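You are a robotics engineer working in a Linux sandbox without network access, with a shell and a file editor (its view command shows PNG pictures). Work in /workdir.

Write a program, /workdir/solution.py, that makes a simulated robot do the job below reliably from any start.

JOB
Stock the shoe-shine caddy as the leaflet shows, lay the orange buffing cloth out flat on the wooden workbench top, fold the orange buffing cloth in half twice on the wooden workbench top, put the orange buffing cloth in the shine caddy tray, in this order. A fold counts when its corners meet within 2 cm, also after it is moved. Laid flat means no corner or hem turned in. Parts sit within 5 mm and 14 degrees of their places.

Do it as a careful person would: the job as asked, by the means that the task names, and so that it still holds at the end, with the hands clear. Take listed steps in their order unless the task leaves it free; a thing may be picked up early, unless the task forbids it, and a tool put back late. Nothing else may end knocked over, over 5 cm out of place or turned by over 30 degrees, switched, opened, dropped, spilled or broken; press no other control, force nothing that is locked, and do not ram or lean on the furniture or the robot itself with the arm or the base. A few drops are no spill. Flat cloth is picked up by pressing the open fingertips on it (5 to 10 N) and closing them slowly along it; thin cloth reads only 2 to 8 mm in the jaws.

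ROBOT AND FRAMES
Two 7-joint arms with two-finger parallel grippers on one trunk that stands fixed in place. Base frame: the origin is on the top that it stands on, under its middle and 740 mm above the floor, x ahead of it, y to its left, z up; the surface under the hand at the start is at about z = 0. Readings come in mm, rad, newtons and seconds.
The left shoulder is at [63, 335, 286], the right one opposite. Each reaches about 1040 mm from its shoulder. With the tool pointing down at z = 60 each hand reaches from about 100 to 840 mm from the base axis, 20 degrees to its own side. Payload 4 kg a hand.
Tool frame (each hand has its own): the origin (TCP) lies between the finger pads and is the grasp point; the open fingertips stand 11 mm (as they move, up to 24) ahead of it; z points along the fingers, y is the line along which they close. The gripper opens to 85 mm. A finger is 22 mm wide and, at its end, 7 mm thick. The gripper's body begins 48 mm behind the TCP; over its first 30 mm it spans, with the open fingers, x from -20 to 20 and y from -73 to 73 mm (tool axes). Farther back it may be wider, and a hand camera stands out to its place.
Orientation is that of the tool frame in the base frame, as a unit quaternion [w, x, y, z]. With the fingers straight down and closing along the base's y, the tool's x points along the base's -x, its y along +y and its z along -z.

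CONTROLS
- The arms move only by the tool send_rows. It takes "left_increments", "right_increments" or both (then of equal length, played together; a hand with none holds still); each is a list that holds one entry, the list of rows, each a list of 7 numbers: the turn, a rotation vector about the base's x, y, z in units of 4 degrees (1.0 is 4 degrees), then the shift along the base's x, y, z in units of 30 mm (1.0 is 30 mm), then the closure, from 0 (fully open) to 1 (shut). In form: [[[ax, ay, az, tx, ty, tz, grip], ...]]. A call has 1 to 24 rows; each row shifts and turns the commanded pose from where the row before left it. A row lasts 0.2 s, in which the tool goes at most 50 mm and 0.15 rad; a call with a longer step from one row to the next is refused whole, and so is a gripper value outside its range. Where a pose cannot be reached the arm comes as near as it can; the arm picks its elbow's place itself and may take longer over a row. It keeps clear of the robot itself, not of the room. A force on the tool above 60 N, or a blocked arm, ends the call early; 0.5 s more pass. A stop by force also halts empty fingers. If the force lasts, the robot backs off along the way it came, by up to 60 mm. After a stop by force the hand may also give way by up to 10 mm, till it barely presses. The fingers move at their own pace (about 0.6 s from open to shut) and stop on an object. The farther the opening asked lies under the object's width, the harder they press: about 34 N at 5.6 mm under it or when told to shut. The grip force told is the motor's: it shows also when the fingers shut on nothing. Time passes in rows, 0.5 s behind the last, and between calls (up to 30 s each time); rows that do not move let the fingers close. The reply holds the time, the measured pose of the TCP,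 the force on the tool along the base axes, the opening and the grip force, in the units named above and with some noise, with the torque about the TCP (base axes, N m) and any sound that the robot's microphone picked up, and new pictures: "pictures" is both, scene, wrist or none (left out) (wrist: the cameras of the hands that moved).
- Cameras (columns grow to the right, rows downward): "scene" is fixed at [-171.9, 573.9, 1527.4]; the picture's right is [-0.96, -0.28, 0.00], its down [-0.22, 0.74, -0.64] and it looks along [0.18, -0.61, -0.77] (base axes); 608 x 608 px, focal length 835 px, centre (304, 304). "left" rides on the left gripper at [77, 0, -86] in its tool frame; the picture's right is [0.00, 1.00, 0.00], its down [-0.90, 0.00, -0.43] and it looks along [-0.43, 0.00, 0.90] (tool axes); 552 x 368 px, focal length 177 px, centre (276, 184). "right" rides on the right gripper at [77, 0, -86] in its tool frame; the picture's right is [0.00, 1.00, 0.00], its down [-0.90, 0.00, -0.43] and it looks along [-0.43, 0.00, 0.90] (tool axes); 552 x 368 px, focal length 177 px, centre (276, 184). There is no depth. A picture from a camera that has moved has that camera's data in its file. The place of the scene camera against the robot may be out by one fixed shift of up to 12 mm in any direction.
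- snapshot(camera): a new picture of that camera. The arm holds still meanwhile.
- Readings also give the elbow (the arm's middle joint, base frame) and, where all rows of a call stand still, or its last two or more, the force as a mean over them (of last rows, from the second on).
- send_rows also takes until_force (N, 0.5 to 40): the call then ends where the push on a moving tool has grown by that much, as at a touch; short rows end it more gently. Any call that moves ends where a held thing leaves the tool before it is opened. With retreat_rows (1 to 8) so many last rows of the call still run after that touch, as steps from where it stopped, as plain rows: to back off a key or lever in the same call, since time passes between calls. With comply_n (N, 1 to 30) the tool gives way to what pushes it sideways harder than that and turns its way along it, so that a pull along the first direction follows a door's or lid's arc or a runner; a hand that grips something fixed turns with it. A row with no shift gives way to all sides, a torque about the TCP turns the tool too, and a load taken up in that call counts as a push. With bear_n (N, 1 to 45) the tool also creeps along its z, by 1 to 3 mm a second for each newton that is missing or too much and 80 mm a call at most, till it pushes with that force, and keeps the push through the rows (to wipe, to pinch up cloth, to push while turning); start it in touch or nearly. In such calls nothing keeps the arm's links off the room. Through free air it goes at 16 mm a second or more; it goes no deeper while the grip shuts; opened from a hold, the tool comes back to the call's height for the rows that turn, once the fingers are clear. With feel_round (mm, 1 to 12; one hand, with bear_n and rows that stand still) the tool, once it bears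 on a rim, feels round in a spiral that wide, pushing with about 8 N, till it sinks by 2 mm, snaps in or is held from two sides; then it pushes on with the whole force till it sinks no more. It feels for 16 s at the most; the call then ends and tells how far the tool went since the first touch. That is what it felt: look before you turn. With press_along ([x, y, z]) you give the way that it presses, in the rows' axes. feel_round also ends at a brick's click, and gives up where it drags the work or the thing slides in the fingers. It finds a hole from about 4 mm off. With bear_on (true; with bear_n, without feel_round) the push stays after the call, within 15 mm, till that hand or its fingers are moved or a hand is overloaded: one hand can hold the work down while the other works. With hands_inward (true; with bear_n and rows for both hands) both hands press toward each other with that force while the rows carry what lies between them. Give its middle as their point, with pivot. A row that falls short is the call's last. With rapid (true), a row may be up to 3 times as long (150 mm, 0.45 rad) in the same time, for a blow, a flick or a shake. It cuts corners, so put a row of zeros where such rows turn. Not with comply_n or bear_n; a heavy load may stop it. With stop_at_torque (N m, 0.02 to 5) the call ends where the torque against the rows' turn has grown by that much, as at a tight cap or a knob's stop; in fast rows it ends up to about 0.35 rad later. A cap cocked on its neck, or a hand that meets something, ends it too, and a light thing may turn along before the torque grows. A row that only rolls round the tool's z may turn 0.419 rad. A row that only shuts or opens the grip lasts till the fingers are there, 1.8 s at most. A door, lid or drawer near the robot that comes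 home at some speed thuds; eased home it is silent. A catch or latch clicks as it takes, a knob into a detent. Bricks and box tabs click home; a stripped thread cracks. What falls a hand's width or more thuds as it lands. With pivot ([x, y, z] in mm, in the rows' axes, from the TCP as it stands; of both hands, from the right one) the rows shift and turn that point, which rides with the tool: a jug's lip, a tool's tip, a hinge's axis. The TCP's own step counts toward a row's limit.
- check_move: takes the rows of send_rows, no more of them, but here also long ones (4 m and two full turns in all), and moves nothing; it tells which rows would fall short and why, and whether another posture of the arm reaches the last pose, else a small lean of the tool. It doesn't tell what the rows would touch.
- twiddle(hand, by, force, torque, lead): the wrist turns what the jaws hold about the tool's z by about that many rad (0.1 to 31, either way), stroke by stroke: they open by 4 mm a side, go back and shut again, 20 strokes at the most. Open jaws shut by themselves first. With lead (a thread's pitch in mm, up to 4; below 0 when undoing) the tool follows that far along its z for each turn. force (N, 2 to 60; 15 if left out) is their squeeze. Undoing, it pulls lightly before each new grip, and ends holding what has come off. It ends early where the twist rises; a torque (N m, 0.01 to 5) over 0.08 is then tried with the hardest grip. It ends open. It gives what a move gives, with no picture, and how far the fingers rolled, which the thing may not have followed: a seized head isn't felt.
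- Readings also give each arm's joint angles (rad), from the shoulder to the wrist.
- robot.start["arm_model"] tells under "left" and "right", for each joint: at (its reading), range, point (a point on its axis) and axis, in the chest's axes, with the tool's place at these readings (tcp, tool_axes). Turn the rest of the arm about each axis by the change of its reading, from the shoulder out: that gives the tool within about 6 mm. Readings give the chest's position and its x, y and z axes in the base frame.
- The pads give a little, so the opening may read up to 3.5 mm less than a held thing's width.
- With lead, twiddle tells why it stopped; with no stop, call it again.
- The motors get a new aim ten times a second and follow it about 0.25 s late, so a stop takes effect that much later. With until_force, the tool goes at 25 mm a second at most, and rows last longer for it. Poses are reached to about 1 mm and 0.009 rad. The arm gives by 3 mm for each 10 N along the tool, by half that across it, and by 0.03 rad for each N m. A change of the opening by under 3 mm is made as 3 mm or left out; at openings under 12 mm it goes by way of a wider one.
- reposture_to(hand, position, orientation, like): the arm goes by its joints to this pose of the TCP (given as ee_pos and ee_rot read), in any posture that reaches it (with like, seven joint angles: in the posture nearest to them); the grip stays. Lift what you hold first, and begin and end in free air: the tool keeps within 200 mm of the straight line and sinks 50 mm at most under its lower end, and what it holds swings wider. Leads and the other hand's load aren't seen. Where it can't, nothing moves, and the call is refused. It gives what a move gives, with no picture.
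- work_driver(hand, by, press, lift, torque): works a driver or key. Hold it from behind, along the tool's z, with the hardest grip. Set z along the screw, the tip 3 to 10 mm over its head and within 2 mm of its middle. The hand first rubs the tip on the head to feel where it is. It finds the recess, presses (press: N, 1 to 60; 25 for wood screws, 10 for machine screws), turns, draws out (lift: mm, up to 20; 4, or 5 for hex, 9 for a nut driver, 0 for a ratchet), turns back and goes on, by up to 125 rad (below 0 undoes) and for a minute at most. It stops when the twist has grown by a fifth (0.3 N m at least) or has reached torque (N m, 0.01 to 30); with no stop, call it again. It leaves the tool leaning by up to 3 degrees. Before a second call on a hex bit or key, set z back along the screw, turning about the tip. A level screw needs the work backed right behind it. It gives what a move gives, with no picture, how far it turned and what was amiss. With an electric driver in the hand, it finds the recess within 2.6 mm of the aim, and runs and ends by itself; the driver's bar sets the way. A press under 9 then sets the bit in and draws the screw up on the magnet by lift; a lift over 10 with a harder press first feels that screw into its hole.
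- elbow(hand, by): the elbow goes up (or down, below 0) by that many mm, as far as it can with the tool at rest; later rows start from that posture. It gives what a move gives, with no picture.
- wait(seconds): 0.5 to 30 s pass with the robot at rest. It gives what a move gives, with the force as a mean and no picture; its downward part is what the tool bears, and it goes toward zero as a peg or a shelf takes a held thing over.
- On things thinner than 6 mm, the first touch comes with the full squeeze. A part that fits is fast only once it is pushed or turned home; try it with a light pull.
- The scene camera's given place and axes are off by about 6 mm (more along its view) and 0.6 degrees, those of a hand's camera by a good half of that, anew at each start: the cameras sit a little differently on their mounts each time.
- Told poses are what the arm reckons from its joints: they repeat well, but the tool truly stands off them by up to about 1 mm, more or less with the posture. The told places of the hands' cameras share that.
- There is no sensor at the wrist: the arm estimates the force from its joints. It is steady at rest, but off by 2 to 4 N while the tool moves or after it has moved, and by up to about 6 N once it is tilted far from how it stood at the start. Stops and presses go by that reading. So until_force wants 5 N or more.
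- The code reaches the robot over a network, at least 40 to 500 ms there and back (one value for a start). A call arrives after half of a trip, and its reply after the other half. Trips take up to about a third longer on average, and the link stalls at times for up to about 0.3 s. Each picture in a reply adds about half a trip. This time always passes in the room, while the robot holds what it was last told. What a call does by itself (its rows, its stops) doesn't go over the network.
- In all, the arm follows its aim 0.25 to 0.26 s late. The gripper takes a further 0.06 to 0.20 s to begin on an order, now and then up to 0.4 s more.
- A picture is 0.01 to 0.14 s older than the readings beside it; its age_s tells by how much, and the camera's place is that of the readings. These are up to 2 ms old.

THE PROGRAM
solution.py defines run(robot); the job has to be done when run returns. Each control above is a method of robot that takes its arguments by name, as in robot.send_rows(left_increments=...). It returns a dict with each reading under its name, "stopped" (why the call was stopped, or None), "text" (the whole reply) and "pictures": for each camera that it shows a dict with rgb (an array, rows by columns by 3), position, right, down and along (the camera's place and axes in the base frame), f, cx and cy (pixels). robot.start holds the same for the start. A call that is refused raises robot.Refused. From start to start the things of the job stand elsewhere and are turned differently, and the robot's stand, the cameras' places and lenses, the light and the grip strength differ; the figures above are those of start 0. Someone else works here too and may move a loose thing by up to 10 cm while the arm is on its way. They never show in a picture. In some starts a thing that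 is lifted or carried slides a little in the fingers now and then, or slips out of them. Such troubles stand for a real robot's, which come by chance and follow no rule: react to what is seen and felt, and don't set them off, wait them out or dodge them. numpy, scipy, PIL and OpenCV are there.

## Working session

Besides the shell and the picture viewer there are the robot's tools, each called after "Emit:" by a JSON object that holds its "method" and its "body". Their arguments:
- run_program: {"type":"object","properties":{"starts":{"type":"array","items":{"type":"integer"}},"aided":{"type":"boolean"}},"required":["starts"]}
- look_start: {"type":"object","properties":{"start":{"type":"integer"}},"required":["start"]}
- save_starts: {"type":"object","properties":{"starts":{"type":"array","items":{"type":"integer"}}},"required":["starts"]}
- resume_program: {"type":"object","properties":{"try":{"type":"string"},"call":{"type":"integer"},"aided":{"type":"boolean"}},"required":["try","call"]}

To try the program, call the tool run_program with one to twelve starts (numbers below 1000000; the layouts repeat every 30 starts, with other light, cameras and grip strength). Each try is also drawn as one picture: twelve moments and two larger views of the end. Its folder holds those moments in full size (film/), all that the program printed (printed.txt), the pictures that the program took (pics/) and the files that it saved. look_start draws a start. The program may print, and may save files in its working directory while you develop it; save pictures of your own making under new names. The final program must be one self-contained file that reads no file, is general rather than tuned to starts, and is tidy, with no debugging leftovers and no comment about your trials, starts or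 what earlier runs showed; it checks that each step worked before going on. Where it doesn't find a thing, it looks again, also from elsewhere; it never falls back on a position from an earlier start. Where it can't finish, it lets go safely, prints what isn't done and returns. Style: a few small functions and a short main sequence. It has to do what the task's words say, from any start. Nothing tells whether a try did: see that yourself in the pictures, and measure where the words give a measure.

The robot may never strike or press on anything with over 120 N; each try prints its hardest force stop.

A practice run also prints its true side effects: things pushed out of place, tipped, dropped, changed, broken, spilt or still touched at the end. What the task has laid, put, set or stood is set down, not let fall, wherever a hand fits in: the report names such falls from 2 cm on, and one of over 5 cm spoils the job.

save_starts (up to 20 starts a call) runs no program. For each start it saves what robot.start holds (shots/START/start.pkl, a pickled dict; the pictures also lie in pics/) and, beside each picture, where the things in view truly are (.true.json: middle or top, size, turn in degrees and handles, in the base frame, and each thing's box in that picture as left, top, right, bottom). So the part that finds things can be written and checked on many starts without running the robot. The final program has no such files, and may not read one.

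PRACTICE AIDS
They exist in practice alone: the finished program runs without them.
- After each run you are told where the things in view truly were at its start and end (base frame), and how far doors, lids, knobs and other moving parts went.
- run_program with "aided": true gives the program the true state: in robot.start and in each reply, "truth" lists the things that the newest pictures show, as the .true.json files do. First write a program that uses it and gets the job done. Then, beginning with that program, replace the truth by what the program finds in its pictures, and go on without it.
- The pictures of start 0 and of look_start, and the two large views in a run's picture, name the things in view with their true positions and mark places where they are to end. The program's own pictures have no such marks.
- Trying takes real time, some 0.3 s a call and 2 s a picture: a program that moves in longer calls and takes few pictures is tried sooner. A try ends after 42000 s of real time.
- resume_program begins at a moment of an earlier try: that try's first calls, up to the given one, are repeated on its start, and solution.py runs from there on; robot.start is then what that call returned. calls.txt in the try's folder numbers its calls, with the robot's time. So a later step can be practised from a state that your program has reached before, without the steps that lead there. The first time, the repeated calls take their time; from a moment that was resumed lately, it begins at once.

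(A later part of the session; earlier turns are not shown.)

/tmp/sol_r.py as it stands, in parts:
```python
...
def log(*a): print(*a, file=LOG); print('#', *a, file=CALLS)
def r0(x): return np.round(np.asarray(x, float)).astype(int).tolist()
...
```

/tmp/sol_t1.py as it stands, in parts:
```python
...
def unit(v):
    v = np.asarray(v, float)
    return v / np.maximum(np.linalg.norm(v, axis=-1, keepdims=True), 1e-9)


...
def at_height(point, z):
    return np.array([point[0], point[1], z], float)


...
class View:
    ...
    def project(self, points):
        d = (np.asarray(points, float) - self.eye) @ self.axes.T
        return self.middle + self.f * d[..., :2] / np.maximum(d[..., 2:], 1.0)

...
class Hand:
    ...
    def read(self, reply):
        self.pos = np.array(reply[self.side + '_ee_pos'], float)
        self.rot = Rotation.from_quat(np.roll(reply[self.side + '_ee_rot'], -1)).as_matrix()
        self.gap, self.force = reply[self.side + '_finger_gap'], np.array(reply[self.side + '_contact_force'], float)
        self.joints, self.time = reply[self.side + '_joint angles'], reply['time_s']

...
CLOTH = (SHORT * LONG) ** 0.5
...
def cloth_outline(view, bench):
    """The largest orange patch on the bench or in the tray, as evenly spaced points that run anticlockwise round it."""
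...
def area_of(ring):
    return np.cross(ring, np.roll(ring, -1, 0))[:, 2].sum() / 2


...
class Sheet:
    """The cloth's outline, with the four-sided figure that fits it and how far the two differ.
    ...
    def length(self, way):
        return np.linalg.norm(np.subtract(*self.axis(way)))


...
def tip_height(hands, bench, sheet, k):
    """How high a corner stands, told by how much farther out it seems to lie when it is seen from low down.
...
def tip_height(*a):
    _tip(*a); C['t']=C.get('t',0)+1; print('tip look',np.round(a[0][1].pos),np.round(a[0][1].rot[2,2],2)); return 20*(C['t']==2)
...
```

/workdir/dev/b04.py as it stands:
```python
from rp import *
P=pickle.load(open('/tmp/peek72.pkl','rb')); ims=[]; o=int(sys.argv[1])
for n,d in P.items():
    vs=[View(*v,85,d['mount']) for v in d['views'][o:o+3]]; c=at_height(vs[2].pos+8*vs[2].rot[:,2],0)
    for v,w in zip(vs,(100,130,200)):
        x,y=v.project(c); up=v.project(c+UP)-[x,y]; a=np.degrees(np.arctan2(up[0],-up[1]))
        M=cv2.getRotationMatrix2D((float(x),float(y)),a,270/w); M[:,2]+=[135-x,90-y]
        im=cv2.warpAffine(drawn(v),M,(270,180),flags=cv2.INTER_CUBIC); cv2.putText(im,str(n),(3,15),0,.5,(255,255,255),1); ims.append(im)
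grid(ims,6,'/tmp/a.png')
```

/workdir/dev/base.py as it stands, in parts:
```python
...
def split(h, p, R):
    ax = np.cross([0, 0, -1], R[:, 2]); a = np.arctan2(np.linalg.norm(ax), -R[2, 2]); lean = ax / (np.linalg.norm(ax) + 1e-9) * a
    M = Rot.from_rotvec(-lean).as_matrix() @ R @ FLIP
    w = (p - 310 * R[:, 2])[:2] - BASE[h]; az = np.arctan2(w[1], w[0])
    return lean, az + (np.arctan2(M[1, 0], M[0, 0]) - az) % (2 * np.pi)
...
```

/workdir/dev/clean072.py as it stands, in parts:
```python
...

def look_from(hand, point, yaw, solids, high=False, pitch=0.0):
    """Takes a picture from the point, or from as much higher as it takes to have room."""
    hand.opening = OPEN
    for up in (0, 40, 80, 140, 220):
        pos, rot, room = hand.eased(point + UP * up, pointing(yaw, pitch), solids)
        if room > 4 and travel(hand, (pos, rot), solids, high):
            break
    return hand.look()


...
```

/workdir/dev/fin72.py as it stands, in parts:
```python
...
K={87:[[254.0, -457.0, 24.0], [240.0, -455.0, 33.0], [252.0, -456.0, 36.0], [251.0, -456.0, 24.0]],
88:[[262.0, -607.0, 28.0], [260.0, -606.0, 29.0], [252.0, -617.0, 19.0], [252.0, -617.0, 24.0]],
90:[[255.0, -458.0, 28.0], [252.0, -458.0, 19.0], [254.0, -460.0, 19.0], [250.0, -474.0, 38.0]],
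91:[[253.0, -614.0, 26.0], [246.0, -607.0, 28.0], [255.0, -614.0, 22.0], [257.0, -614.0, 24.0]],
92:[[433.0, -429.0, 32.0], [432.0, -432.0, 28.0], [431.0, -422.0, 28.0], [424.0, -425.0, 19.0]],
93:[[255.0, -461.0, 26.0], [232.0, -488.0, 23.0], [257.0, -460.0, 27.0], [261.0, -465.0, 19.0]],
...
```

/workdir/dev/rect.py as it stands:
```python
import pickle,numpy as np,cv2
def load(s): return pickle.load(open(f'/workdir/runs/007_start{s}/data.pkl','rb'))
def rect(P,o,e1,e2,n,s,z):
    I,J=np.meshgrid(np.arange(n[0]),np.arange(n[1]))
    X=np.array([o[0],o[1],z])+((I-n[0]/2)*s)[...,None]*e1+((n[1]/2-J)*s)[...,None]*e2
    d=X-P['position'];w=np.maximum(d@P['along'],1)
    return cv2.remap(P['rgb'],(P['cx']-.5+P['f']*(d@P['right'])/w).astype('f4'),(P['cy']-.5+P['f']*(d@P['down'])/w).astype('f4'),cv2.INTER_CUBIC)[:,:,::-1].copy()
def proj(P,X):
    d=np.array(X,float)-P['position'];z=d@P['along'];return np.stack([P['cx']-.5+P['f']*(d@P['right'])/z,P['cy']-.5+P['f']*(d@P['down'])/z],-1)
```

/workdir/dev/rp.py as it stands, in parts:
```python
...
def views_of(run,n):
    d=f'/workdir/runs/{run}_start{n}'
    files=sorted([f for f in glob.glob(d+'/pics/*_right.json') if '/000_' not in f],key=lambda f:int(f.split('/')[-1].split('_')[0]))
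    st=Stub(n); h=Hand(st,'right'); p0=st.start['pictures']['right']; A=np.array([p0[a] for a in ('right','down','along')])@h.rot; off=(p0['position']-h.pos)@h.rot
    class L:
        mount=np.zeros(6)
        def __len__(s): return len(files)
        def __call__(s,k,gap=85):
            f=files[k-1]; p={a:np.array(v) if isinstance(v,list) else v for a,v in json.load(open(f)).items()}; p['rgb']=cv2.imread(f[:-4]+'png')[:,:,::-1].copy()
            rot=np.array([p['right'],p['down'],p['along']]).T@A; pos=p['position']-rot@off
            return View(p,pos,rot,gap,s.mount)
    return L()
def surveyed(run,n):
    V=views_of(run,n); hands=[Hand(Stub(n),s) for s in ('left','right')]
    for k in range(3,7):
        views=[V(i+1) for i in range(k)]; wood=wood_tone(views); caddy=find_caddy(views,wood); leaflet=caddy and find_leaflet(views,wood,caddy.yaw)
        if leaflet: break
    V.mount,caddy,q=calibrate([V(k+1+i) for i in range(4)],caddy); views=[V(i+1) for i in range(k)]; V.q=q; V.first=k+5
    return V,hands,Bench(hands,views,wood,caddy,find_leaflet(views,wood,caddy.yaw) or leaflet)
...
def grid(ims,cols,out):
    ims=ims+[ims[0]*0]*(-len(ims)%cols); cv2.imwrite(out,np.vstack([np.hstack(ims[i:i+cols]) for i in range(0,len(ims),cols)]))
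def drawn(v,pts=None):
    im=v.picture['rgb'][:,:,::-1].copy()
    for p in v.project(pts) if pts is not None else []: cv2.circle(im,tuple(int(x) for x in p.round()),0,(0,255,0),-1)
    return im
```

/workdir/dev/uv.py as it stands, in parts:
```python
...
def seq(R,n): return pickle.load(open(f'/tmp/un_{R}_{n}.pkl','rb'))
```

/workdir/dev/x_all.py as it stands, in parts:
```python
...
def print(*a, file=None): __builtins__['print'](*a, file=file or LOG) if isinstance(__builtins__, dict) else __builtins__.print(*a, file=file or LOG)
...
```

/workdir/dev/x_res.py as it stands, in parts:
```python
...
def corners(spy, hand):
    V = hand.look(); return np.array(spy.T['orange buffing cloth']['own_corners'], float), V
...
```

```bash
cd /workdir; cat dev/p1_view.py
```

```text
# ---------------------------------------------------------------- geometry and pictures

def unit(v):
    v = np.asarray(v, float)
    return v / np.maximum(np.linalg.norm(v, axis=-1, keepdims=True), 1e-9)


def dot(a, b):
    return (a * b).sum(-1)


def arccos(value):
    return np.arccos(np.clip(value, -1, 1))


def wrapped(angle):
    return (angle + np.pi) % (2 * np.pi) - np.pi


def times(lengths, vectors):
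    return np.asarray(lengths, float)[..., None] * vectors


def turn(rotvec):
    shape = np.shape(rotvec)
    return Rotation.from_rotvec(np.reshape(rotvec, (-1, 3))).as_matrix().reshape(shape + (3,))


def between(a, b):
    """The turn from axes a to axes b, as a rotation vector."""
    return Rotation.from_matrix(b @ a.T).as_rotvec()


def heading(angle):
    return np.stack([np.cos(angle), np.sin(angle), np.zeros(np.shape(angle))], -1)


def bearing(v):
    return np.arctan2(v[..., 1], v[..., 0])


def at_height(point, z):
    return np.array([point[0], point[1], z], float)


class Frame:
    """A place on the bench: an origin and a turn about the vertical."""

    def __init__(self, x, y, yaw):
        self.origin, self.yaw, self.axes = np.array([x, y, 0.0]), yaw, turn(UP * yaw)

    def world(self, local):
        return np.asarray(local, float) @ self.axes.T + self.origin

    def local(self, world):
        return (np.asarray(world, float) - self.origin) @ self.axes


class View:
    """A hand camera's picture. The mount is the camera's shift and turn against its told place."""

    def __init__(self, picture, pos, rot, gap, mount):
        self.picture, self.pos, self.rot, self.gap, self.f = picture, pos, rot, gap, picture['f']
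        self.middle = np.array([picture['cx'], picture['cy']]) - 0.5
        self.remount(mount)
        self.tones, self.edges = tones(picture['rgb']), edge_image(picture['rgb'])
        self.lines = cv2.GaussianBlur(cv2.morphologyEx(self.edges[..., 1], cv2.MORPH_TOPHAT, np.ones((7, 7))), (0, 0), 0.5)
        self.free = np.zeros(self.tones.shape[:2], np.float32)
        self.free[3:int(self.project(pos + rot @ [23, 0, -48])[1]), 3:-3] = 1
        finger = [(x * half, gap / 2 + y, z) for half, ys, z in ((12, (-1, 9), tip_ahead(gap) + 1), (14, (-1, 18), tip_ahead(gap) - 36),
                                                                 (20, (0, 34), -40), (20, (-15, 40), -50)) for x in (-1, 1) for y in ys]
        for side, piece in product((-1, 1), (finger[:12], finger[8:])):
            corners = self.project(pos + np.multiply(piece, [1, side, 1]) @ rot.T)
            cv2.fillConvexPoly(self.free, cv2.convexHull(corners.round().astype(np.int32)), 0)

    def remount(self, mount):
        told = np.array([self.picture[name] for name in ('right', 'down', 'along')], float)
        self.axes, self.eye = turn(mount[3:]) @ told, self.picture['position'] + mount[:3] @ told

    def project(self, points):
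        d = (np.asarray(points, float) - self.eye) @ self.axes.T
        return self.middle + self.f * d[..., :2] / np.maximum(d[..., 2:], 1.0)

    def at(self, image, points):
        return sample(image, self.project(points))

    def sees(self, points):
        return self.at(self.free, points) > 0.9

    def drawn(self, edges, shown=True):
        """The pixels of edge points and of their neighbours along the edge, and which of them can be seen."""
        return self.project(np.stack([edges[:, 0], edges[:, 0] + edges[:, 1]], 1)), self.sees(edges[:, 0]) & shown


def sample(image, pixels):
    """The image's values at the pixels (any array of column, row pairs); zero outside it."""
    flat = np.asarray(pixels, np.float32).reshape(-1, 2)
    padded = np.resize(flat, (len(flat) // 1024 + 1, 1024, 2))
    values = cv2.remap(image, padded, None, cv2.INTER_LINEAR)
    return values.reshape(-1, *image.shape[2:])[:len(flat)].reshape(pixels.shape[:-1] + image.shape[2:])


def line(a, b, count):
    """Points along a straight edge, each with its direction."""
    a, b = np.array(a, float), np.array(b, float)
    share = (np.arange(count)[:, None] + 0.5) / count
    return np.stack([a + share * (b - a), np.tile(unit(b - a), (count, 1))], 1)


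def circle(centre, radius, count):
    """Points round a level circle, each with its direction."""
    angle = np.arange(count) * 2 * np.pi / count
    out = np.stack([np.cos(angle), np.sin(angle), 0 * angle], 1)
    return np.stack([centre + radius * out, np.cross(UP, out)], 1)


def placed(edges, axes, origin):
    moved = edges @ axes.T
    moved[:, 0] += origin
    return moved


def nearest_edges(image, pixels, normals, reach):
    """How far along each normal the clearest edge lies (in a grey image: the clearest line), and how strong it is."""
    steps = np.arange(-reach - 1, reach + 1.01, 0.5)
    along = normals[:, ::-1] * [1, -1]
    lines = pixels[:, None] + steps[:, None] * normals[:, None]
    profile = sum(sample(image, lines + side * along[:, None]) for side in (-1, 0, 1)) / 3
    slope = profile[:, 1:-1] if image.ndim == 2 else np.linalg.norm(profile[:, 2:] - profile[:, :-2], axis=-1)
    peak = (slope[:, 1:-1] >= slope[:, :-2]) & (slope[:, 1:-1] >= slope[:, 2:])
    merit = slope[:, 1:-1] * peak * np.exp(-0.7 * (steps[2:-2] / reach) ** 2)
    rows, best = np.arange(len(pixels)), merit.argmax(1) + 1
    before, top, after = slope[rows, best - 1], slope[rows, best], slope[rows, best + 1]
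    shift = np.clip(0.25 * (before - after) / np.minimum(before - 2 * top + after, -1e-6), -0.5, 0.5)
    return steps[best + 1] + shift, top * (merit.max(1) > 0)


def fit_edges(outline, guess, spread, images, reaches):
    """Moves a model till its outline lies on the edges in the images.

    outline(x) gives the model as drawn in each image. Returns x and the share of the outline that is borne out.
    """
    guess, spread = np.array(guess, float), np.array(spread, float)
    x = guess.copy()
    for reach in reaches:
        drawn = outline(x)
        normals = [unit(ends[:, 1] - ends[:, 0])[:, ::-1] * [1, -1] for ends, _ in drawn]
        found = [nearest_edges(image, ends[:, 0], normal, reach)
                 for image, (ends, _), normal in zip(images, drawn, normals)]
        offset, strength = np.concatenate(found, axis=1)
        seen, normals = np.concatenate([seen for _, seen in drawn]), np.concatenate(normals)

        def across(state):
            return (np.concatenate([ends[:, 0] for ends, _ in outline(state)]) * normals).sum(1)

        now = across(x)
        slopes = np.stack([(across(x + 0.01 * step) - now) / 0.01 for step in np.diag(spread)], 1)
        trust, step = seen * np.clip(strength / EDGE_STRENGTH, 0, 1) ** 2, np.zeros(len(x))
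        for _ in range(5):
            weight = trust / (1 + ((offset - slopes @ step) / (0.25 * reach)) ** 2)
            step = np.linalg.solve(slopes.T @ (slopes * weight[:, None]) + 4 * np.eye(len(x)),
                                   slopes.T @ (weight * offset) - 4 * (x - guess) / spread)
        x = x + step * spread
    agreed = trust * np.exp(-(offset - slopes @ step) ** 2)
    return x, agreed.sum() / max(seen.sum(), 1)


def edge_image(rgb):
    """A smoothed picture in which edges in the shade count nearly as much as those in the light."""
    return cv2.GaussianBlur(np.sqrt(rgb.astype(np.float32) + 10), (0, 0), 0.6)



def tones(rgb):
    """How red, how yellow, how light and how rosy each pixel is."""
    red, green, blue = cv2.split(np.log(cv2.GaussianBlur(rgb.astype(np.float32), (0, 0), 0.6) + 6))
    return np.dstack([red - green, green - blue, red, red - 1.6 * green + 0.6 * blue])
```

```bash
cd /workdir/dev; python3 b04.py 0; cp /tmp/a.png /tmp/f2.png; python3 b04.py 3; cp /tmp/a.png /tmp/f3.png; cat uv.py; cat > b05.py <<'E'
from uv import *
exec(open('fin72.py').read().split('for n,k')[0])
for n,k in K.items():
    D=seq('072',n); i0=max(j for j,e in enumerate(D) if area_of(e['ring'])/CLOTH**2>.8); S1=Sheet(D[i0+1]['ring']); S=Sheet(D[-1]['ring']); k=np.array(k,float)
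    j=np.linalg.norm(S.corners-k.mean(0),axis=1).argmin(); a,b=unit(S.corners[j]-S.corners[[j-1,j-3]]); la,lb=S.length(a),S.length(b)
    if (la>lb)!=(S1.sides.max()>305): a,b=b,a
    o=np.argsort(k[:,2]); k=k[o]; print(n,'ids',o,'z',r0(k[:,2]),'along2',r0((k-S.corners[j])@a),'hems',r0((k-S.corners[j])@b))
    for e in D[i0:]:
        s=Sheet(e['ring']); print('    h',r0(e['h']),'sides',r0(s.sides),'blunt',r0(s.blunt),'rag',r0(s.ragged))
E
python3 b05.py; tail -30 ../runs/072_start93/calls.txt | cut -c1-250; ls ../runs/072_start93
```

```text
from lib import *
def view_of(e,gap=36):
    f=e['file']; p={a:np.array(v) if isinstance(v,list) else v for a,v in json.load(open(f)).items()}; p['rgb']=cv2.imread(f[:-4]+'png')[:,:,::-1].copy()
    rot=np.array([p['right'],p['down'],p['along']]).T@np.array([[0,1,0],[-.903,0,-.43],[-.43,0,.903]]); pos=p['position']-rot@[77,0,-86]
    return View(p,pos,rot,gap,np.zeros(6))
def seq(R,n): return pickle.load(open(f'/tmp/un_{R}_{n}.pkl','rb'))
87 ids [0 3 1 2] z [24, 24, 33, 36] along2 [3, 0, -11, 1] hems [-4, -3, -2, -3]
    h 525 sides [286, 311, 293, 310] blunt [3, 2, 7, 6] rag [2, 4, 4, 4]
    h 525 sides [295, 158, 296, 156] blunt [2, 2, 8, 5] rag [1, 6, 5, 4]
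    h 475 sides [297, 158, 293, 153] blunt [4, 3, 7, 3] rag [2, 4, 4, 2]
    h 474 sides [157, 278, 156, 276] blunt [9, 8, 3, 5] rag [5, 5, 4, 6]
    h 400 sides [161, 146, 155, 147] blunt [4, 2, 7, 2] rag [2, 5, 5, 2]
    h 393 sides [148, 162, 146, 157] blunt [3, 3, 2, 7] rag [2, 2, 5, 5]
    h 394 sides [145, 163, 148, 153] blunt [3, 4, 2, 7] rag [2, 2, 5, 4]
    h 400 sides [156, 140, 156, 143] blunt [2, 5, 3, 4] rag [3, 2, 2, 3]
88 ids [2 3 0 1] z [19, 24, 28, 29] along2 [5, 5, -4, -6] hems [-7, -7, 4, 2]
    h 525 sides [311, 290, 313, 290] blunt [7, 1, 4, 6] rag [5, 3, 4, 4]
    h 525 sides [313, 141, 316, 148] blunt [3, 2, 8, 6] rag [6, 5, 6, 3]
    h 493 sides [313, 143, 313, 148] blunt [5, 2, 8, 5] rag [5, 5, 7, 3]
    h 491 sides [312, 141, 310, 149] blunt [10, 2, 6, 4] rag [7, 3, 4, 6]
    h 491 sides [285, 141, 301, 148] blunt [6, 3, 7, 10] rag [4, 4, 6, 6]
    h 400 sides [164, 154, 158, 149] blunt [4, 11, 4, 3] rag [8, 6, 2, 2]
    h 394 sides [158, 149, 163, 154] blunt [3, 5, 3, 10] rag [2, 3, 8, 7]
    h 395 sides [155, 150, 165, 152] blunt [3, 4, 3, 11] rag [3, 2, 7, 7]
    h 400 sides [157, 154, 149, 145] blunt [5, 6, 8, 1] rag [4, 5, 5, 3]
90 ids [1 2 0 3] z [19, 19, 28, 38] along2 [5, 3, 5, -11] hems [-1, 1, 2, -4]
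    h 525 sides [289, 308, 286, 311] blunt [2, 5, 3, 8] rag [3, 3, 6, 5]
    h 524 sides [291, 155, 291, 155] blunt [4, 6, 2, 2] rag [4, 4, 2, 2]
    h 472 sides [288, 154, 291, 155] blunt [4, 6, 2, 3] rag [4, 4, 2, 2]
    h 471 sides [155, 283, 153, 270] blunt [4, 12, 5, 1] rag [7, 8, 2, 3]
    h 401 sides [159, 145, 159, 147] blunt [1, 3, 3, 10] rag [2, 2, 6, 7]
    h 391 sides [162, 148, 158, 145] blunt [2, 9, 1, 3] rag [7, 6, 1, 2]
    h 393 sides [159, 149, 160, 143] blunt [3, 9, 1, 5] rag [6, 6, 2, 3]
    h 401 sides [142, 155, 143, 151] blunt [2, 4, 3, 4] rag [2, 2, 2, 2]
91 ids [2 3 0 1] z [22, 24, 26, 28] along2 [5, 7, 3, -5] hems [1, 1, 1, -6]
    h 525 sides [307, 286, 307, 286] blunt [3, 2, 5, 8] rag [2, 3, 6, 5]
    h 525 sides [312, 143, 310, 145] blunt [4, 2, 1, 1] rag [2, 2, 3, 3]
    h 494 sides [309, 143, 310, 144] blunt [4, 1, 1, 2] rag [3, 2, 3, 2]
    h 494 sides [306, 142, 297, 146] blunt [9, 3, 2, 5] rag [7, 1, 3, 7]
    h 400 sides [146, 152, 148, 152] blunt [3, 4, 4, 3] rag [2, 2, 2, 2]
    h 393 sides [148, 153, 147, 154] blunt [4, 2, 3, 3] rag [2, 2, 2, 2]
    h 395 sides [145, 155, 148, 150] blunt [3, 2, 3, 4] rag [2, 2, 2, 6]
    h 400 sides [148, 137, 147, 144] blunt [3, 3, 1, 5] rag [2, 2, 2, 3]
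92 ids [3 1 2 0] z [19, 28, 28, 32] along2 [-10, -11, -3, -8] hems [0, -11, -4, -10]
    h 524 sides [284, 309, 292, 308] blunt [9, 6, 8, 7] rag [5, 8, 6, 6]
    h 524 sides [145, 316, 144, 313] blunt [2, 6, 8, 1] rag [4, 6, 5, 4]
    h 497 sides [146, 316, 144, 313] blunt [4, 7, 9, 1] rag [4, 7, 6, 4]
    h 498 sides [146, 314, 144, 311] blunt [6, 8, 8, 1] rag [6, 5, 4, 4]
    h 498 sides [146, 313, 144, 311] blunt [6, 8, 8, 1] rag [5, 6, 6, 4]
    h 498 sides [148, 310, 143, 311] blunt [7, 9, 7, 1] rag [6, 6, 5, 5]
    h 400 sides [146, 160, 146, 154] blunt [2, 2, 5, 6] rag [1, 3, 5, 4]
    h 398 sides [158, 147, 152, 146] blunt [4, 4, 8, 3] rag [3, 6, 5, 1]
    h 397 sides [156, 147, 155, 146] blunt [4, 4, 7, 4] rag [2, 4, 5, 2]
    h 397 sides [157, 144, 156, 146] blunt [5, 5, 9, 3] rag [3, 6, 5, 3]
    h 397 sides [156, 145, 157, 147] blunt [5, 5, 8, 4] rag [4, 5, 6, 3]
    h 400 sides [142, 148, 147, 157] blunt [3, 2, 7, 4] rag [1, 5, 4, 2]
93 ids [3 1 0 2] z [19, 23, 26, 27] along2 [-5, -25, 0, 1] hems [4, -27, -2, 0]
    h 525 sides [287, 309, 290, 307] blunt [8, 1, 2, 3] rag [5, 1, 2, 5]
    h 525 sides [298, 156, 292, 152] blunt [7, 2, 2, 2] rag [5, 2, 2, 4]
    h 475 sides [295, 155, 293, 154] blunt [7, 2, 4, 3] rag [5, 2, 2, 4]
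    h 474 sides [157, 288, 153, 290] blunt [5, 12, 2, 4] rag [8, 9, 2, 4]
    h 400 sides [161, 147, 155, 147] blunt [3, 4, 9, 8] rag [2, 7, 6, 7]
    h 394 sides [158, 149, 162, 147] blunt [9, 9, 3, 5] rag [7, 8, 3, 7]
    h 394 sides [156, 150, 162, 144] blunt [7, 9, 2, 6] rag [7, 7, 3, 6]
    h 400 sides [144, 155, 143, 152] blunt [4, 4, 4, 6] rag [3, 3, 4, 3]
94 ids [3 0 1 2] z [19, 24, 24, 29] along2 [3, 3, 0, -2] hems [4, 0, 7, 4]
    h 525 sides [287, 312, 291, 307] blunt [5, 5, 5, 6] rag [3, 4, 3, 4]
    h 525 sides [295, 158, 294, 153] blunt [6, 5, 4, 2] rag [4, 3, 3, 4]
    h 476 sides [292, 157, 292, 153] blunt [6, 6, 3, 3] rag [4, 3, 2, 4]
    h 475 sides [157, 286, 154, 275] blunt [9, 9, 4, 3] rag [5, 6, 3, 7]
    h 400 sides [159, 139, 158, 148] blunt [3, 3, 4, 9] rag [2, 2, 6, 5]
    h 394 sides [160, 150, 158, 141] blunt [3, 9, 4, 3] rag [6, 6, 2, 2]
    h 396 sides [157, 151, 159, 138] blunt [5, 9, 4, 5] rag [6, 6, 3, 3]
    h 400 sides [156, 139, 150, 140] blunt [5, 3, 3, 2] rag [3, 2, 2, 2]
95 ids [3 1 0 2] z [25, 26, 27, 27] along2 [-7, -23, -20, -2] hems [1, 0, -10, -1]
    h 525 sides [287, 314, 293, 310] blunt [0, 5, 7, 5] rag [3, 5, 4, 4]
    h 525 sides [320, 149, 315, 137] blunt [8, 5, 4, 2] rag [5, 3, 7, 6]
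    h 496 sides [318, 148, 312, 139] blunt [9, 5, 4, 1] rag [5, 2, 7, 7]
    h 494 sides [142, 307, 146, 302] blunt [1, 10, 4, 2] rag [8, 9, 3, 4]
    h 400 sides [149, 161, 147, 156] blunt [3, 4, 5, 3] rag [2, 3, 3, 2]
    h 394 sides [149, 157, 149, 161] blunt [5, 3, 2, 3] rag [3, 2, 1, 3]
    h 397 sides [145, 159, 151, 158] blunt [5, 4, 2, 5] rag [3, 2, 3, 4]
    h 400 sides [146, 160, 144, 160] blunt [4, 3, 3, 4] rag [2, 2, 2, 2]
96 ids [1 3 0 2] z [19, 28, 29, 35] along2 [-12, -1, -5, -2] hems [-5, -10, -4, -15]
    h 525 sides [309, 288, 312, 292] blunt [7, 3, 4, 4] rag [4, 4, 3, 4]
    h 525 sides [147, 314, 142, 322] blunt [7, 4, 4, 11] rag [4, 5, 6, 7]
    h 495 sides [149, 317, 142, 321] blunt [6, 3, 5, 10] rag [4, 7, 6, 7]
    h 496 sides [149, 312, 142, 317] blunt [8, 6, 4, 10] rag [5, 6, 7, 6]
    h 400 sides [152, 160, 152, 156] blunt [3, 6, 5, 11] rag [3, 4, 7, 6]
    h 400 sides [155, 152, 158, 151] blunt [10, 3, 6, 5] rag [6, 3, 5, 5]
    h 400 sides [155, 151, 157, 151] blunt [10, 3, 7, 7] rag [7, 4, 6, 6]
    h 401 sides [149, 153, 153, 157] blunt [6, 9, 3, 7] rag [6, 5, 5, 5]
    h 400 sides [153, 147, 162, 141] blunt [1, 7, 5, 8] rag [4, 5, 5, 5]
97 ids [2 1 0 3] z [22, 24, 26, 32] along2 [-9, -13, -2, -7] hems [-1, -2, -6, -12]
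    h 525 sides [310, 293, 314, 293] blunt [6, 5, 4, 6] rag [5, 3, 5, 5]
    h 524 sides [295, 154, 296, 156] blunt [8, 3, 3, 1] rag [6, 1, 2, 5]
    h 472 sides [294, 155, 298, 155] blunt [6, 2, 3, 1] rag [4, 2, 2, 5]
    h 472 sides [158, 269, 153, 293] blunt [6, 6, 2, 4] rag [5, 4, 2, 5]
    h 400 sides [163, 150, 152, 150] blunt [4, 5, 5, 2] rag [3, 3, 3, 2]
    h 396 sides [155, 150, 163, 151] blunt [4, 2, 3, 4] rag [1, 1, 2, 3]
    h 396 sides [152, 153, 164, 147] blunt [4, 4, 3, 5] rag [3, 2, 2, 3]
    h 400 sides [144, 158, 149, 154] blunt [2, 5, 3, 5] rag [3, 3, 3, 2]
1345 3389.6 s send_rows
1346 3391.8 s send_rows
1347 3395.9 s send_rows
1348 3397.3 s send_rows
1349 3398.2 s send_rows
1350 3399.7 s send_rows
1351 3401.1 s send_rows
1352 3403.6 s send_rows
1353 3404.8 s send_rows
1354 3409.0 s reposture_to
1355 3409.9 s send_rows
1356 3410.1 s snapshot
1357 3414.5 s reposture_to
1358 3415.7 s send_rows
1359 3427.3 s reposture_to
1360 3428.9 s send_rows
1361 3429.1 s check_move
1362 3431.6 s send_rows
1363 3433.8 s send_rows
1364 3435.1 s send_rows
1365 3436.6 s send_rows
1366 3437.5 s send_rows
1367 3438.9 s send_rows
1368 3440.4 s send_rows
1369 3442.1 s send_rows
1370 3452.9 s reposture_to
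1371 3453.8 s send_rows
1372 3456.4 s reposture_to
1373 3457.2 s send_rows
1374 3457.4 s snapshot
calls.txt
film
film.png
pics
printed.txt
solution.py
```

View /tmp/f2.png

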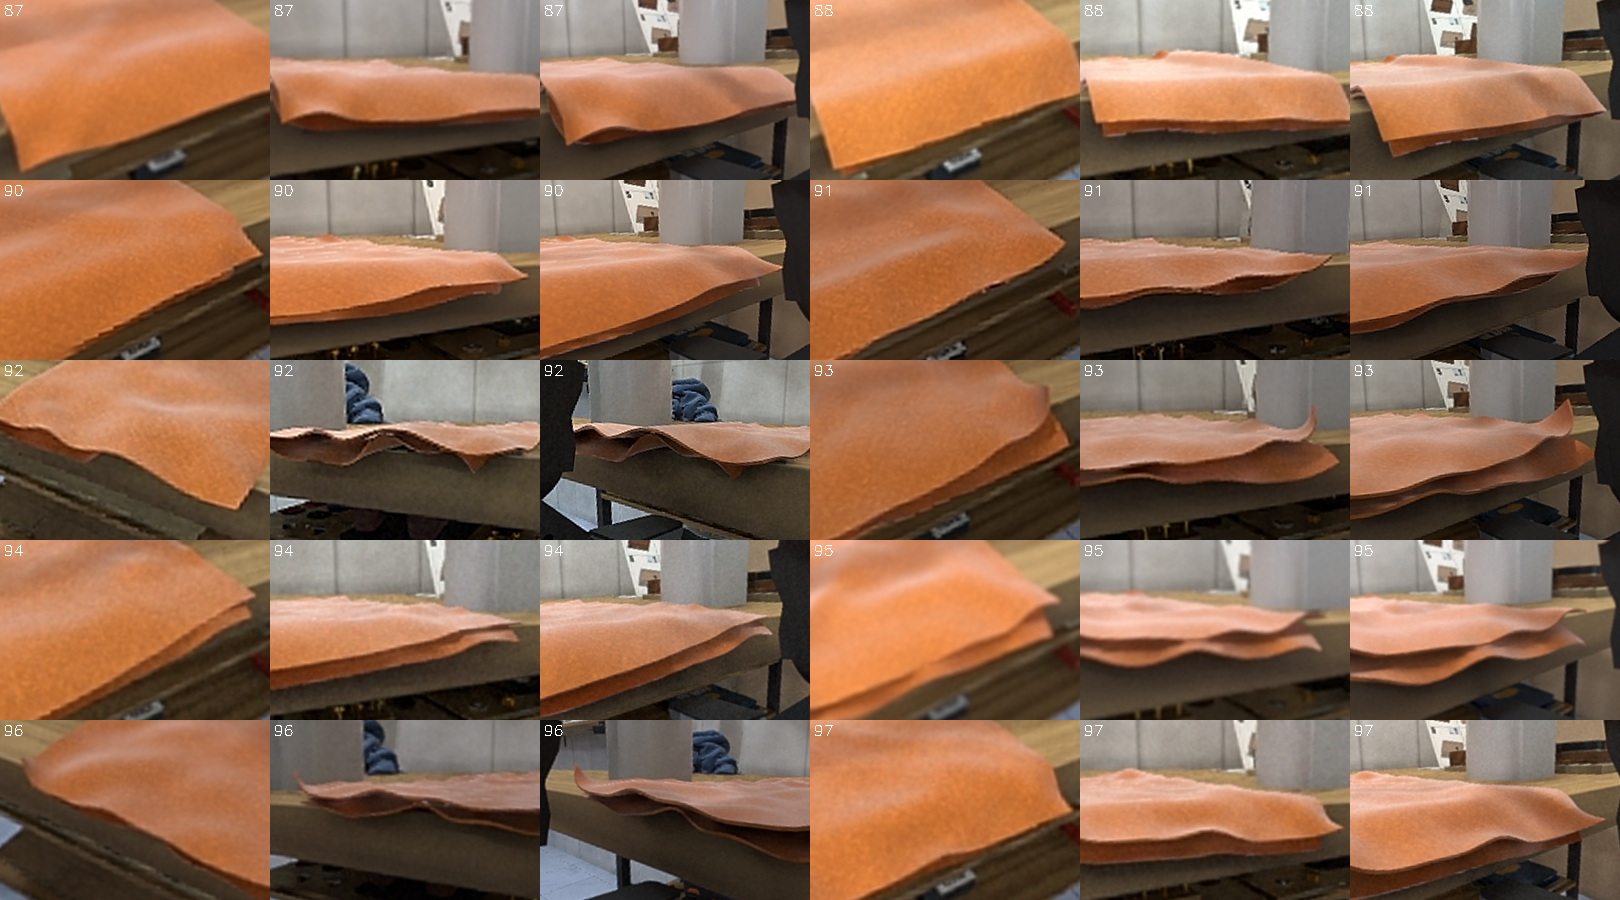

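View /tmp/f3.png

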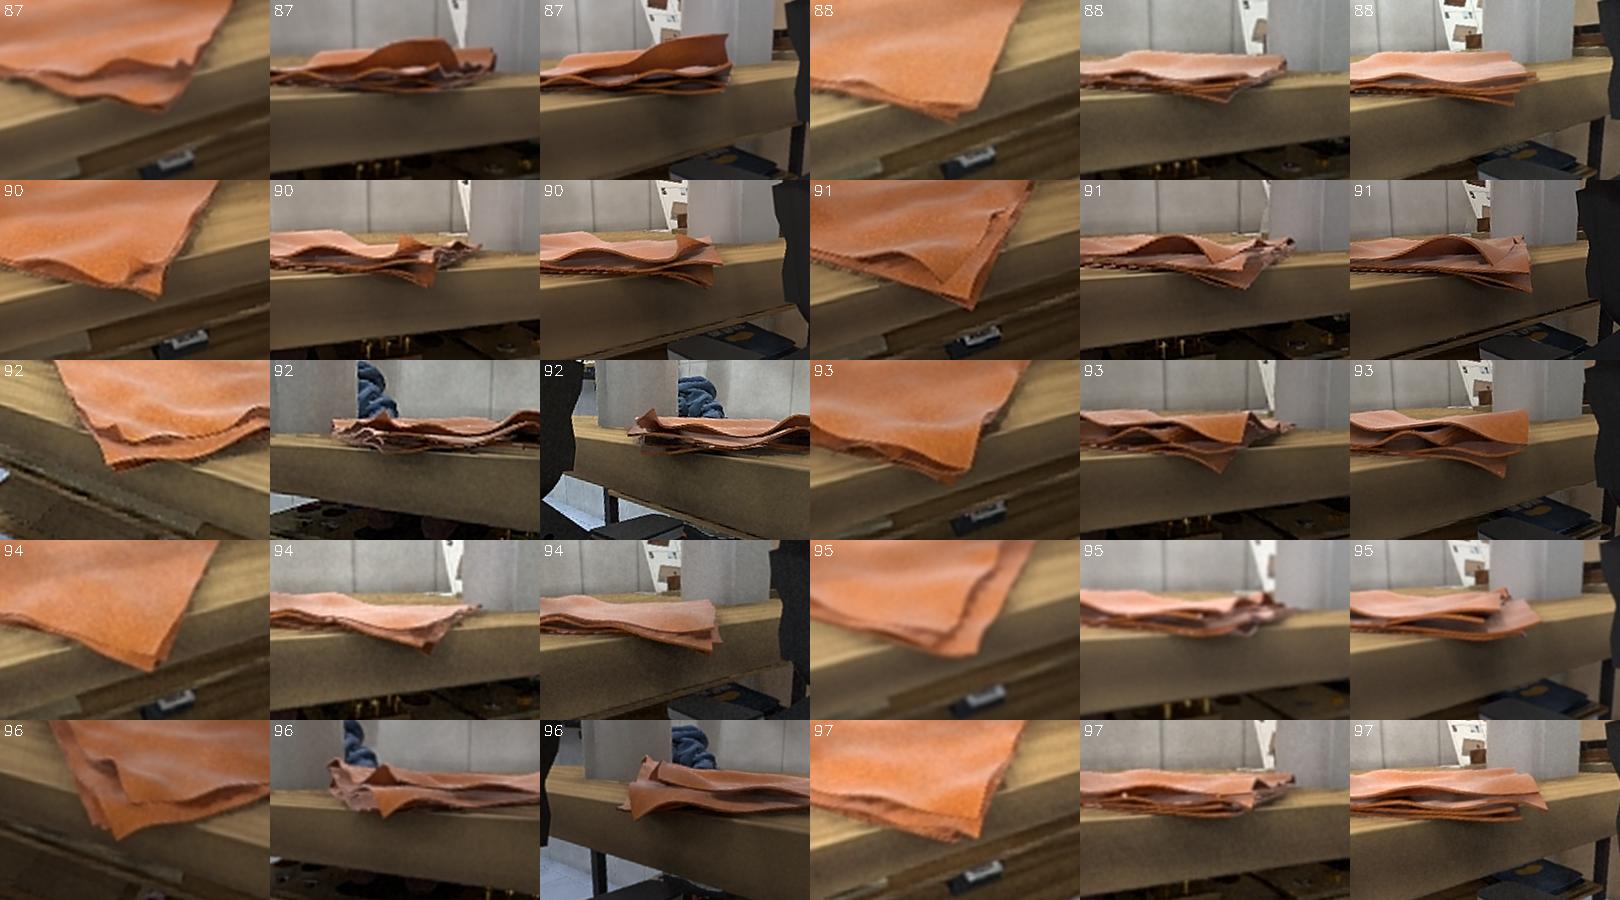

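```bash
cd /workdir/dev; cat lib.py | head -40; cat un.py; cat > b06.py <<'E'
from rp import *
import lib
from uv import seq
G=tip_height.__globals__
ims=[]; OUT={}
for n in (87,88,90,91,92,93,94,95,96,97):
    V,hands,b=surveyed('072',n); D=seq('072',n); i0=max(j for j,e in enumerate(D) if area_of(e['ring'])/CLOTH**2>.8)
    kend=int(D[i0+1]['file'].split('/')[-1].split('_')[0])
    vs=[(k,V(k,36)) for k in range(max(kend-45,30),kend)]
    sheet=None; log=[]
    for k,v in vs:
        if v.pos[2]>400:
            r=cloth_outline(v,b)
            if r is not None: sheet=Sheet(r)
        elif sheet is not None and v.pos[2]<330:
            v=V(k); j=np.linalg.norm(sheet.corners-(v.pos+90*unit(at_height(v.pos-sheet.middle,0))),axis=1).argmin()
            G['look_from']=lambda *a,**kw: v; rec=[]; G['note']=lambda *a: rec.append(a)
            h=tip_height(hands,b,sheet,j); log.append((k,sheet.corners[j],h,rec[0][3],rec[0][4],v))
    row=[]
    for j,c in enumerate(sheet.corners):
        L=[l for l in log if np.linalg.norm(l[1]-c)<60]; l=L[-1]; row.append(f'{r0(c[:2])} b{sheet.blunt[j]:.0f} h{l[2]:.0f}({l[3]:.0f},w{l[4]})')
        v=l[5]; x,y=v.project(l[1]); im=cv2.resize(cv2.getRectSubPix(drawn(v),(110,70),(float(x),float(y)+10)),(200,128),interpolation=cv2.INTER_CUBIC); cv2.putText(im,f'{n} h{l[3]:.0f} b{sheet.blunt[j]:.0f}',(3,15),0,.5,(255,255,255),1); ims.append(im)
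    S1=Sheet(D[i0+1]['ring']); print(n,*row,sep=' | '); print('     strip',r0(S1.corners[:,:2]))
grid(ims,8,'/tmp/a.png')
E
python3 b06.py
```

```text
import pickle, sys, os
_src = ''.join(open(f'/workdir/dev/{p}.py').read() for p in ('p0_head','p1_view','p2_arm','p3_find','p4_stock','p4b_leaflet','p5_cloth'))
exec(_src)
def r0(x): return np.round(np.asarray(x, float)).astype(int).tolist()
def r1(x): return np.round(np.asarray(x, float), 1).tolist()
def note(*a): pass
import glob, json
from rect import load
class Stub:
    def __init__(s, n): s.start = pickle.load(open(f'/workdir/shots/{n}/start.pkl', 'rb'))
def truth_of(n):
    T = {}
    for f in glob.glob(f'/workdir/shots/{n}/pics/*.true.json'):
        t = json.load(open(f)); T.update({x['name']: x for x in (t if isinstance(t, list) else t.get('things'))})
    return T
def frame_of(t): return Frame(*t['centre'][:2], np.radians(t['yaw']))
LAYOUT_B = (2, 6, 12, 22, 24, 29)
def bench_of(n):
    m = n if n in (1,2,3,6,12,14,16,18,20,22,23,26) else 2 if n in LAYOUT_B else 1
    D, T = load(m); hands = [Hand(Stub(n), s) for s in ('left', 'right')]
    v = [View(d['pic'], d['pos'], d['rot'] if np.shape(d['rot']) == (3, 3) else Rotation.from_quat(np.roll(d['rot'], -1)).as_matrix(), 85, np.zeros(6)) for d in D if d['side'] == 'right']
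    return hands, Bench(hands, v, wood_tone(v), frame_of(T['wooden shine caddy']), frame_of(truth_of(n)['caddy leaflet']))
# un.py RUN : sheets from the pictures of an un-aided run
from lib import *
for d in sorted(glob.glob(f'/workdir/runs/{sys.argv[1]}_start*')):
    n=int(d.split('start')[1]); hands,b=bench_of(2 if n%30 in LAYOUT_B else 1)
    calls=[l.split() for l in open(d+'/calls.txt') if l[0].isdigit()]; T={int(c[0]):(float(c[1]),c[3]) for c in calls}
    snaps=[k for k in sorted(T) if T[k][1]=='snapshot']; files=sorted([f for f in glob.glob(d+'/pics/*_right.json') if '/000_' not in f],key=lambda f:int(f.split('/')[-1].split('_')[0]))
    out=[]; V=[]
    for k,f in zip(snaps,files):
        p={a:np.array(v) if isinstance(v,list) else v for a,v in json.load(open(f)).items()}; p['rgb']=cv2.imread(f[:-4]+'png')[:,:,::-1].copy()
        rot=np.array([p['right'],p['down'],p['along']]).T@np.array([[0,1,0],[-.903,0,-.43],[-.43,0,.903]]); pos=p['position']-rot@[77,0,-86]
        if len(V)<3: V.append(View(p,pos,rot,85,np.zeros(6))); b.wood=wood_tone(V); continue
        if T[k-1][1]!='reposture_to' and abs(p['position'][2]-525)>6: continue
        v=View(p,pos,rot,36,np.zeros(6)); ring=cloth_outline(v,b)
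        if ring is None: continue
        S=Sheet(ring); N=260; s=1.7 if p['position'][2]>450 else 1.1
        I,J=np.meshgrid(np.arange(N),np.arange(N)); X=np.stack([(I-N/2)*s,(N/2-J)*s,I*0],-1)@b.caddy.axes.T+S.middle
        out.append(dict(call=k,t=T[k][0],ring=ring,h=p['position'][2],file=f,im=sample(p['rgb'],v.project(X))[:,:,::-1].copy(),kinds=''.join(T[j][1][0] for j in range(([0]+snaps)[snaps.index(k)]+1,k))))
    pickle.dump(out,open(f'/tmp/un_{sys.argv[1]}_{n}.pkl','wb'))
    print(n,len(out),' '.join((f'[{i}]' if i%10==0 else '')+str(round(100*area_of(e['ring'])/CLOTH**2)) for i,e in enumerate(out)))Traceback (most recent call last):
  File "/workdir/dev/b06.py", line 9, in <module>
    vs=[(k,V(k,36)) for k in range(max(kend-45,30),kend)]
           ~^^^^^^
  File "/workdir/dev/rp.py", line 11, in __call__
    f=files[k-1]; p={a:np.array(v) if isinstance(v,list) else v for a,v in json.load(open(f)).items()}; p['rgb']=cv2.imread(f[:-4]+'png')[:,:,::-1].copy()
      ~~~~~^^^^^
IndexError: list index out of range
```

View /tmp/a.png

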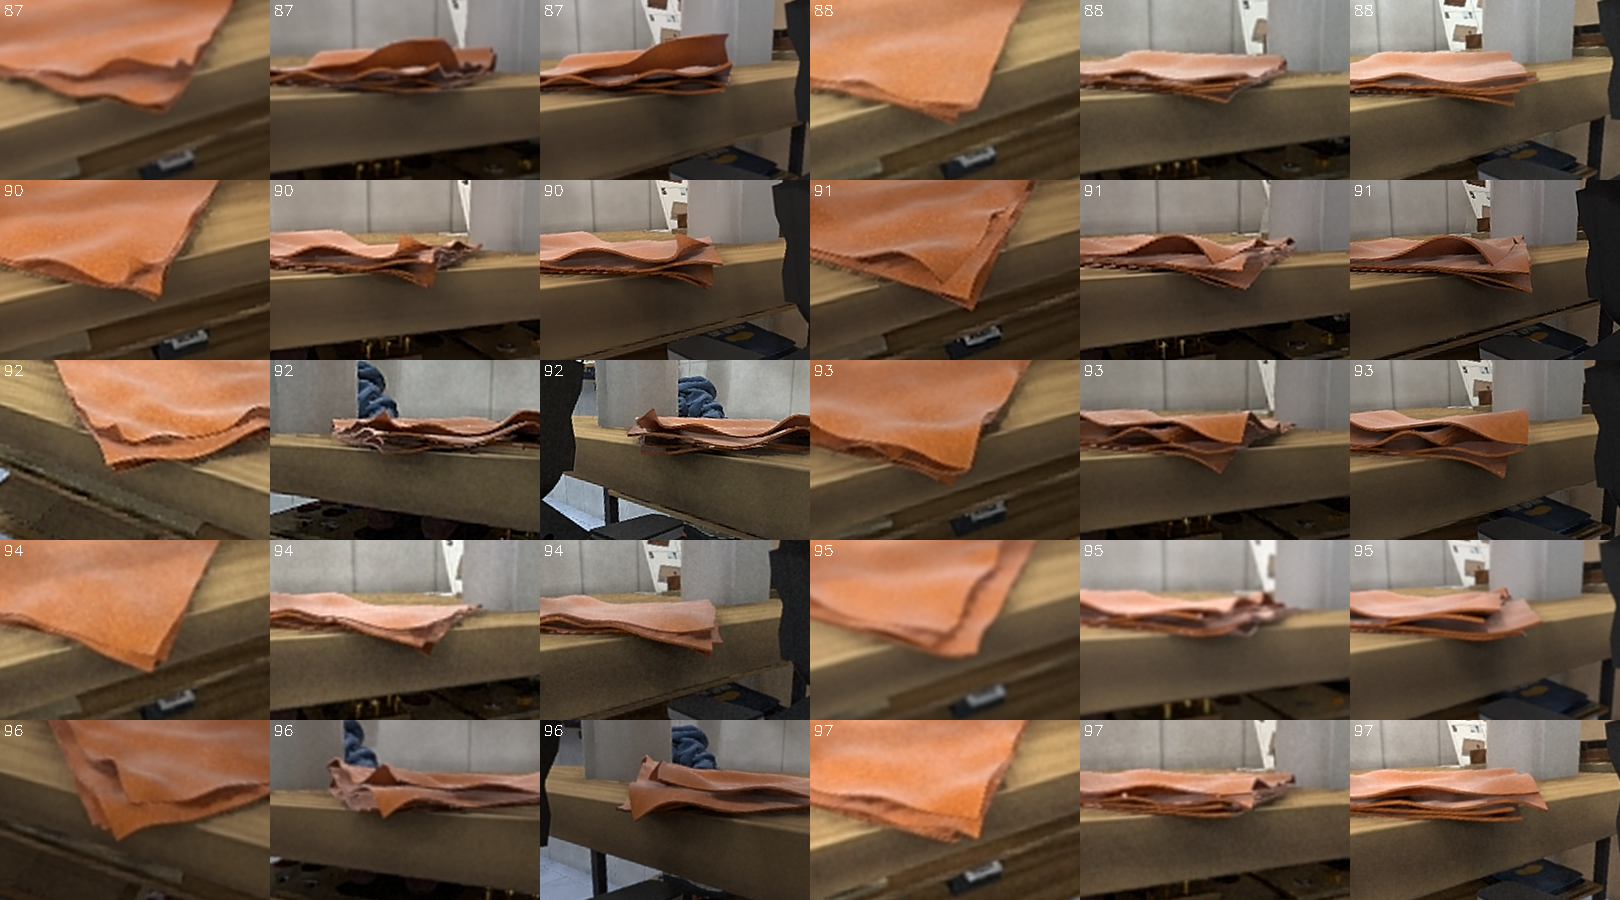

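```bash
cd /workdir/dev; sed -i 's/^    return L()/    L.files=files; return L()/' rp.py; sed -i "s/    kend=int.*/    kend=V.files.index(D[i0+1]['file'])+1/" b06.py; python3 b06.py
```

```text
87 | [324, -54] b4 h0(11,w24) | [340, -339] b2 h0(3,w18) | [649, -327] b7 h10(10,w21) | [633, -35] b6 h0(2,w34)
     strip [[293, -126], [442, -381], [578, -300], [426, -46]]
88 | [243, -50] b8 h0(4,w26) | [247, -359] b0 h0(5,w17) | [536, -363] b5 h7(7,w18) | [531, -51] b5 h0(0,w35)
     strip [[288, -117], [450, -385], [575, -319], [417, -44]]
90 | [354, -45] b4 h6(6,w12) | [359, -336] b5 h0(1,w49) | [668, -326] b5 h5(5,w14) | [666, -40] b9 h8(8,w19)
     strip [[228, -191], [480, -338], [557, -203], [305, -57]]
91 | [217, -63] b3 h6(6,w13) | [230, -373] b1 h0(5,w20) | [519, -360] b4 h0(2,w31) | [505, -50] b8 h0(8,w31)
     strip [[217, -179], [488, -334], [561, -211], [293, -56]]
92 | [218, -102] b9 h8(8,w19) | [426, -299] b5 h6(6,w17) | [635, -67] b8 h10(10,w19) | [420, 134] b6 h0(3,w17)
     strip [[211, -161], [312, -264], [537, -42], [434, 58]]
93 | [224, -69] b7 h13(13,w15) | [251, -354] b2 h8(8,w16) | [557, -319] b2 h8(8,w18) | [529, -30] b4 h0(3,w43)
     strip [[222, -189], [480, -338], [553, -200], [299, -58]]
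94 | [332, -71] b5 h0(1,w29) | [337, -360] b6 h6(6,w16) | [651, -352] b5 h7(7,w18) | [642, -59] b7 h7(7,w17)
     strip [[218, -189], [473, -338], [550, -200], [294, -57]]
95 | [206, -354] b0 h0(6,w23) | [491, -371] b4 h0(8,w40) | [509, -60] b7 h0(6,w23) | [219, -47] b4 h0(4,w27)
     strip [[215, -173], [493, -333], [563, -201], [284, -55]]
96 | [104, -153] b7 h0(1,w51) | [325, -367] b3 h9(9,w16) | [520, -158] b4 h0(3,w30) | [300, 59] b4 h0(6,w27)
     strip [[289, -253], [431, -287], [507, 18], [371, 58]]
97 | [222, -355] b7 h0(2,w31) | [526, -387] b4 h0(2,w34) | [558, -100] b5 h0(5,w33) | [250, -67] b6 h5(5,w16)
     strip [[220, -187], [479, -331], [558, -198], [300, -54]]
```

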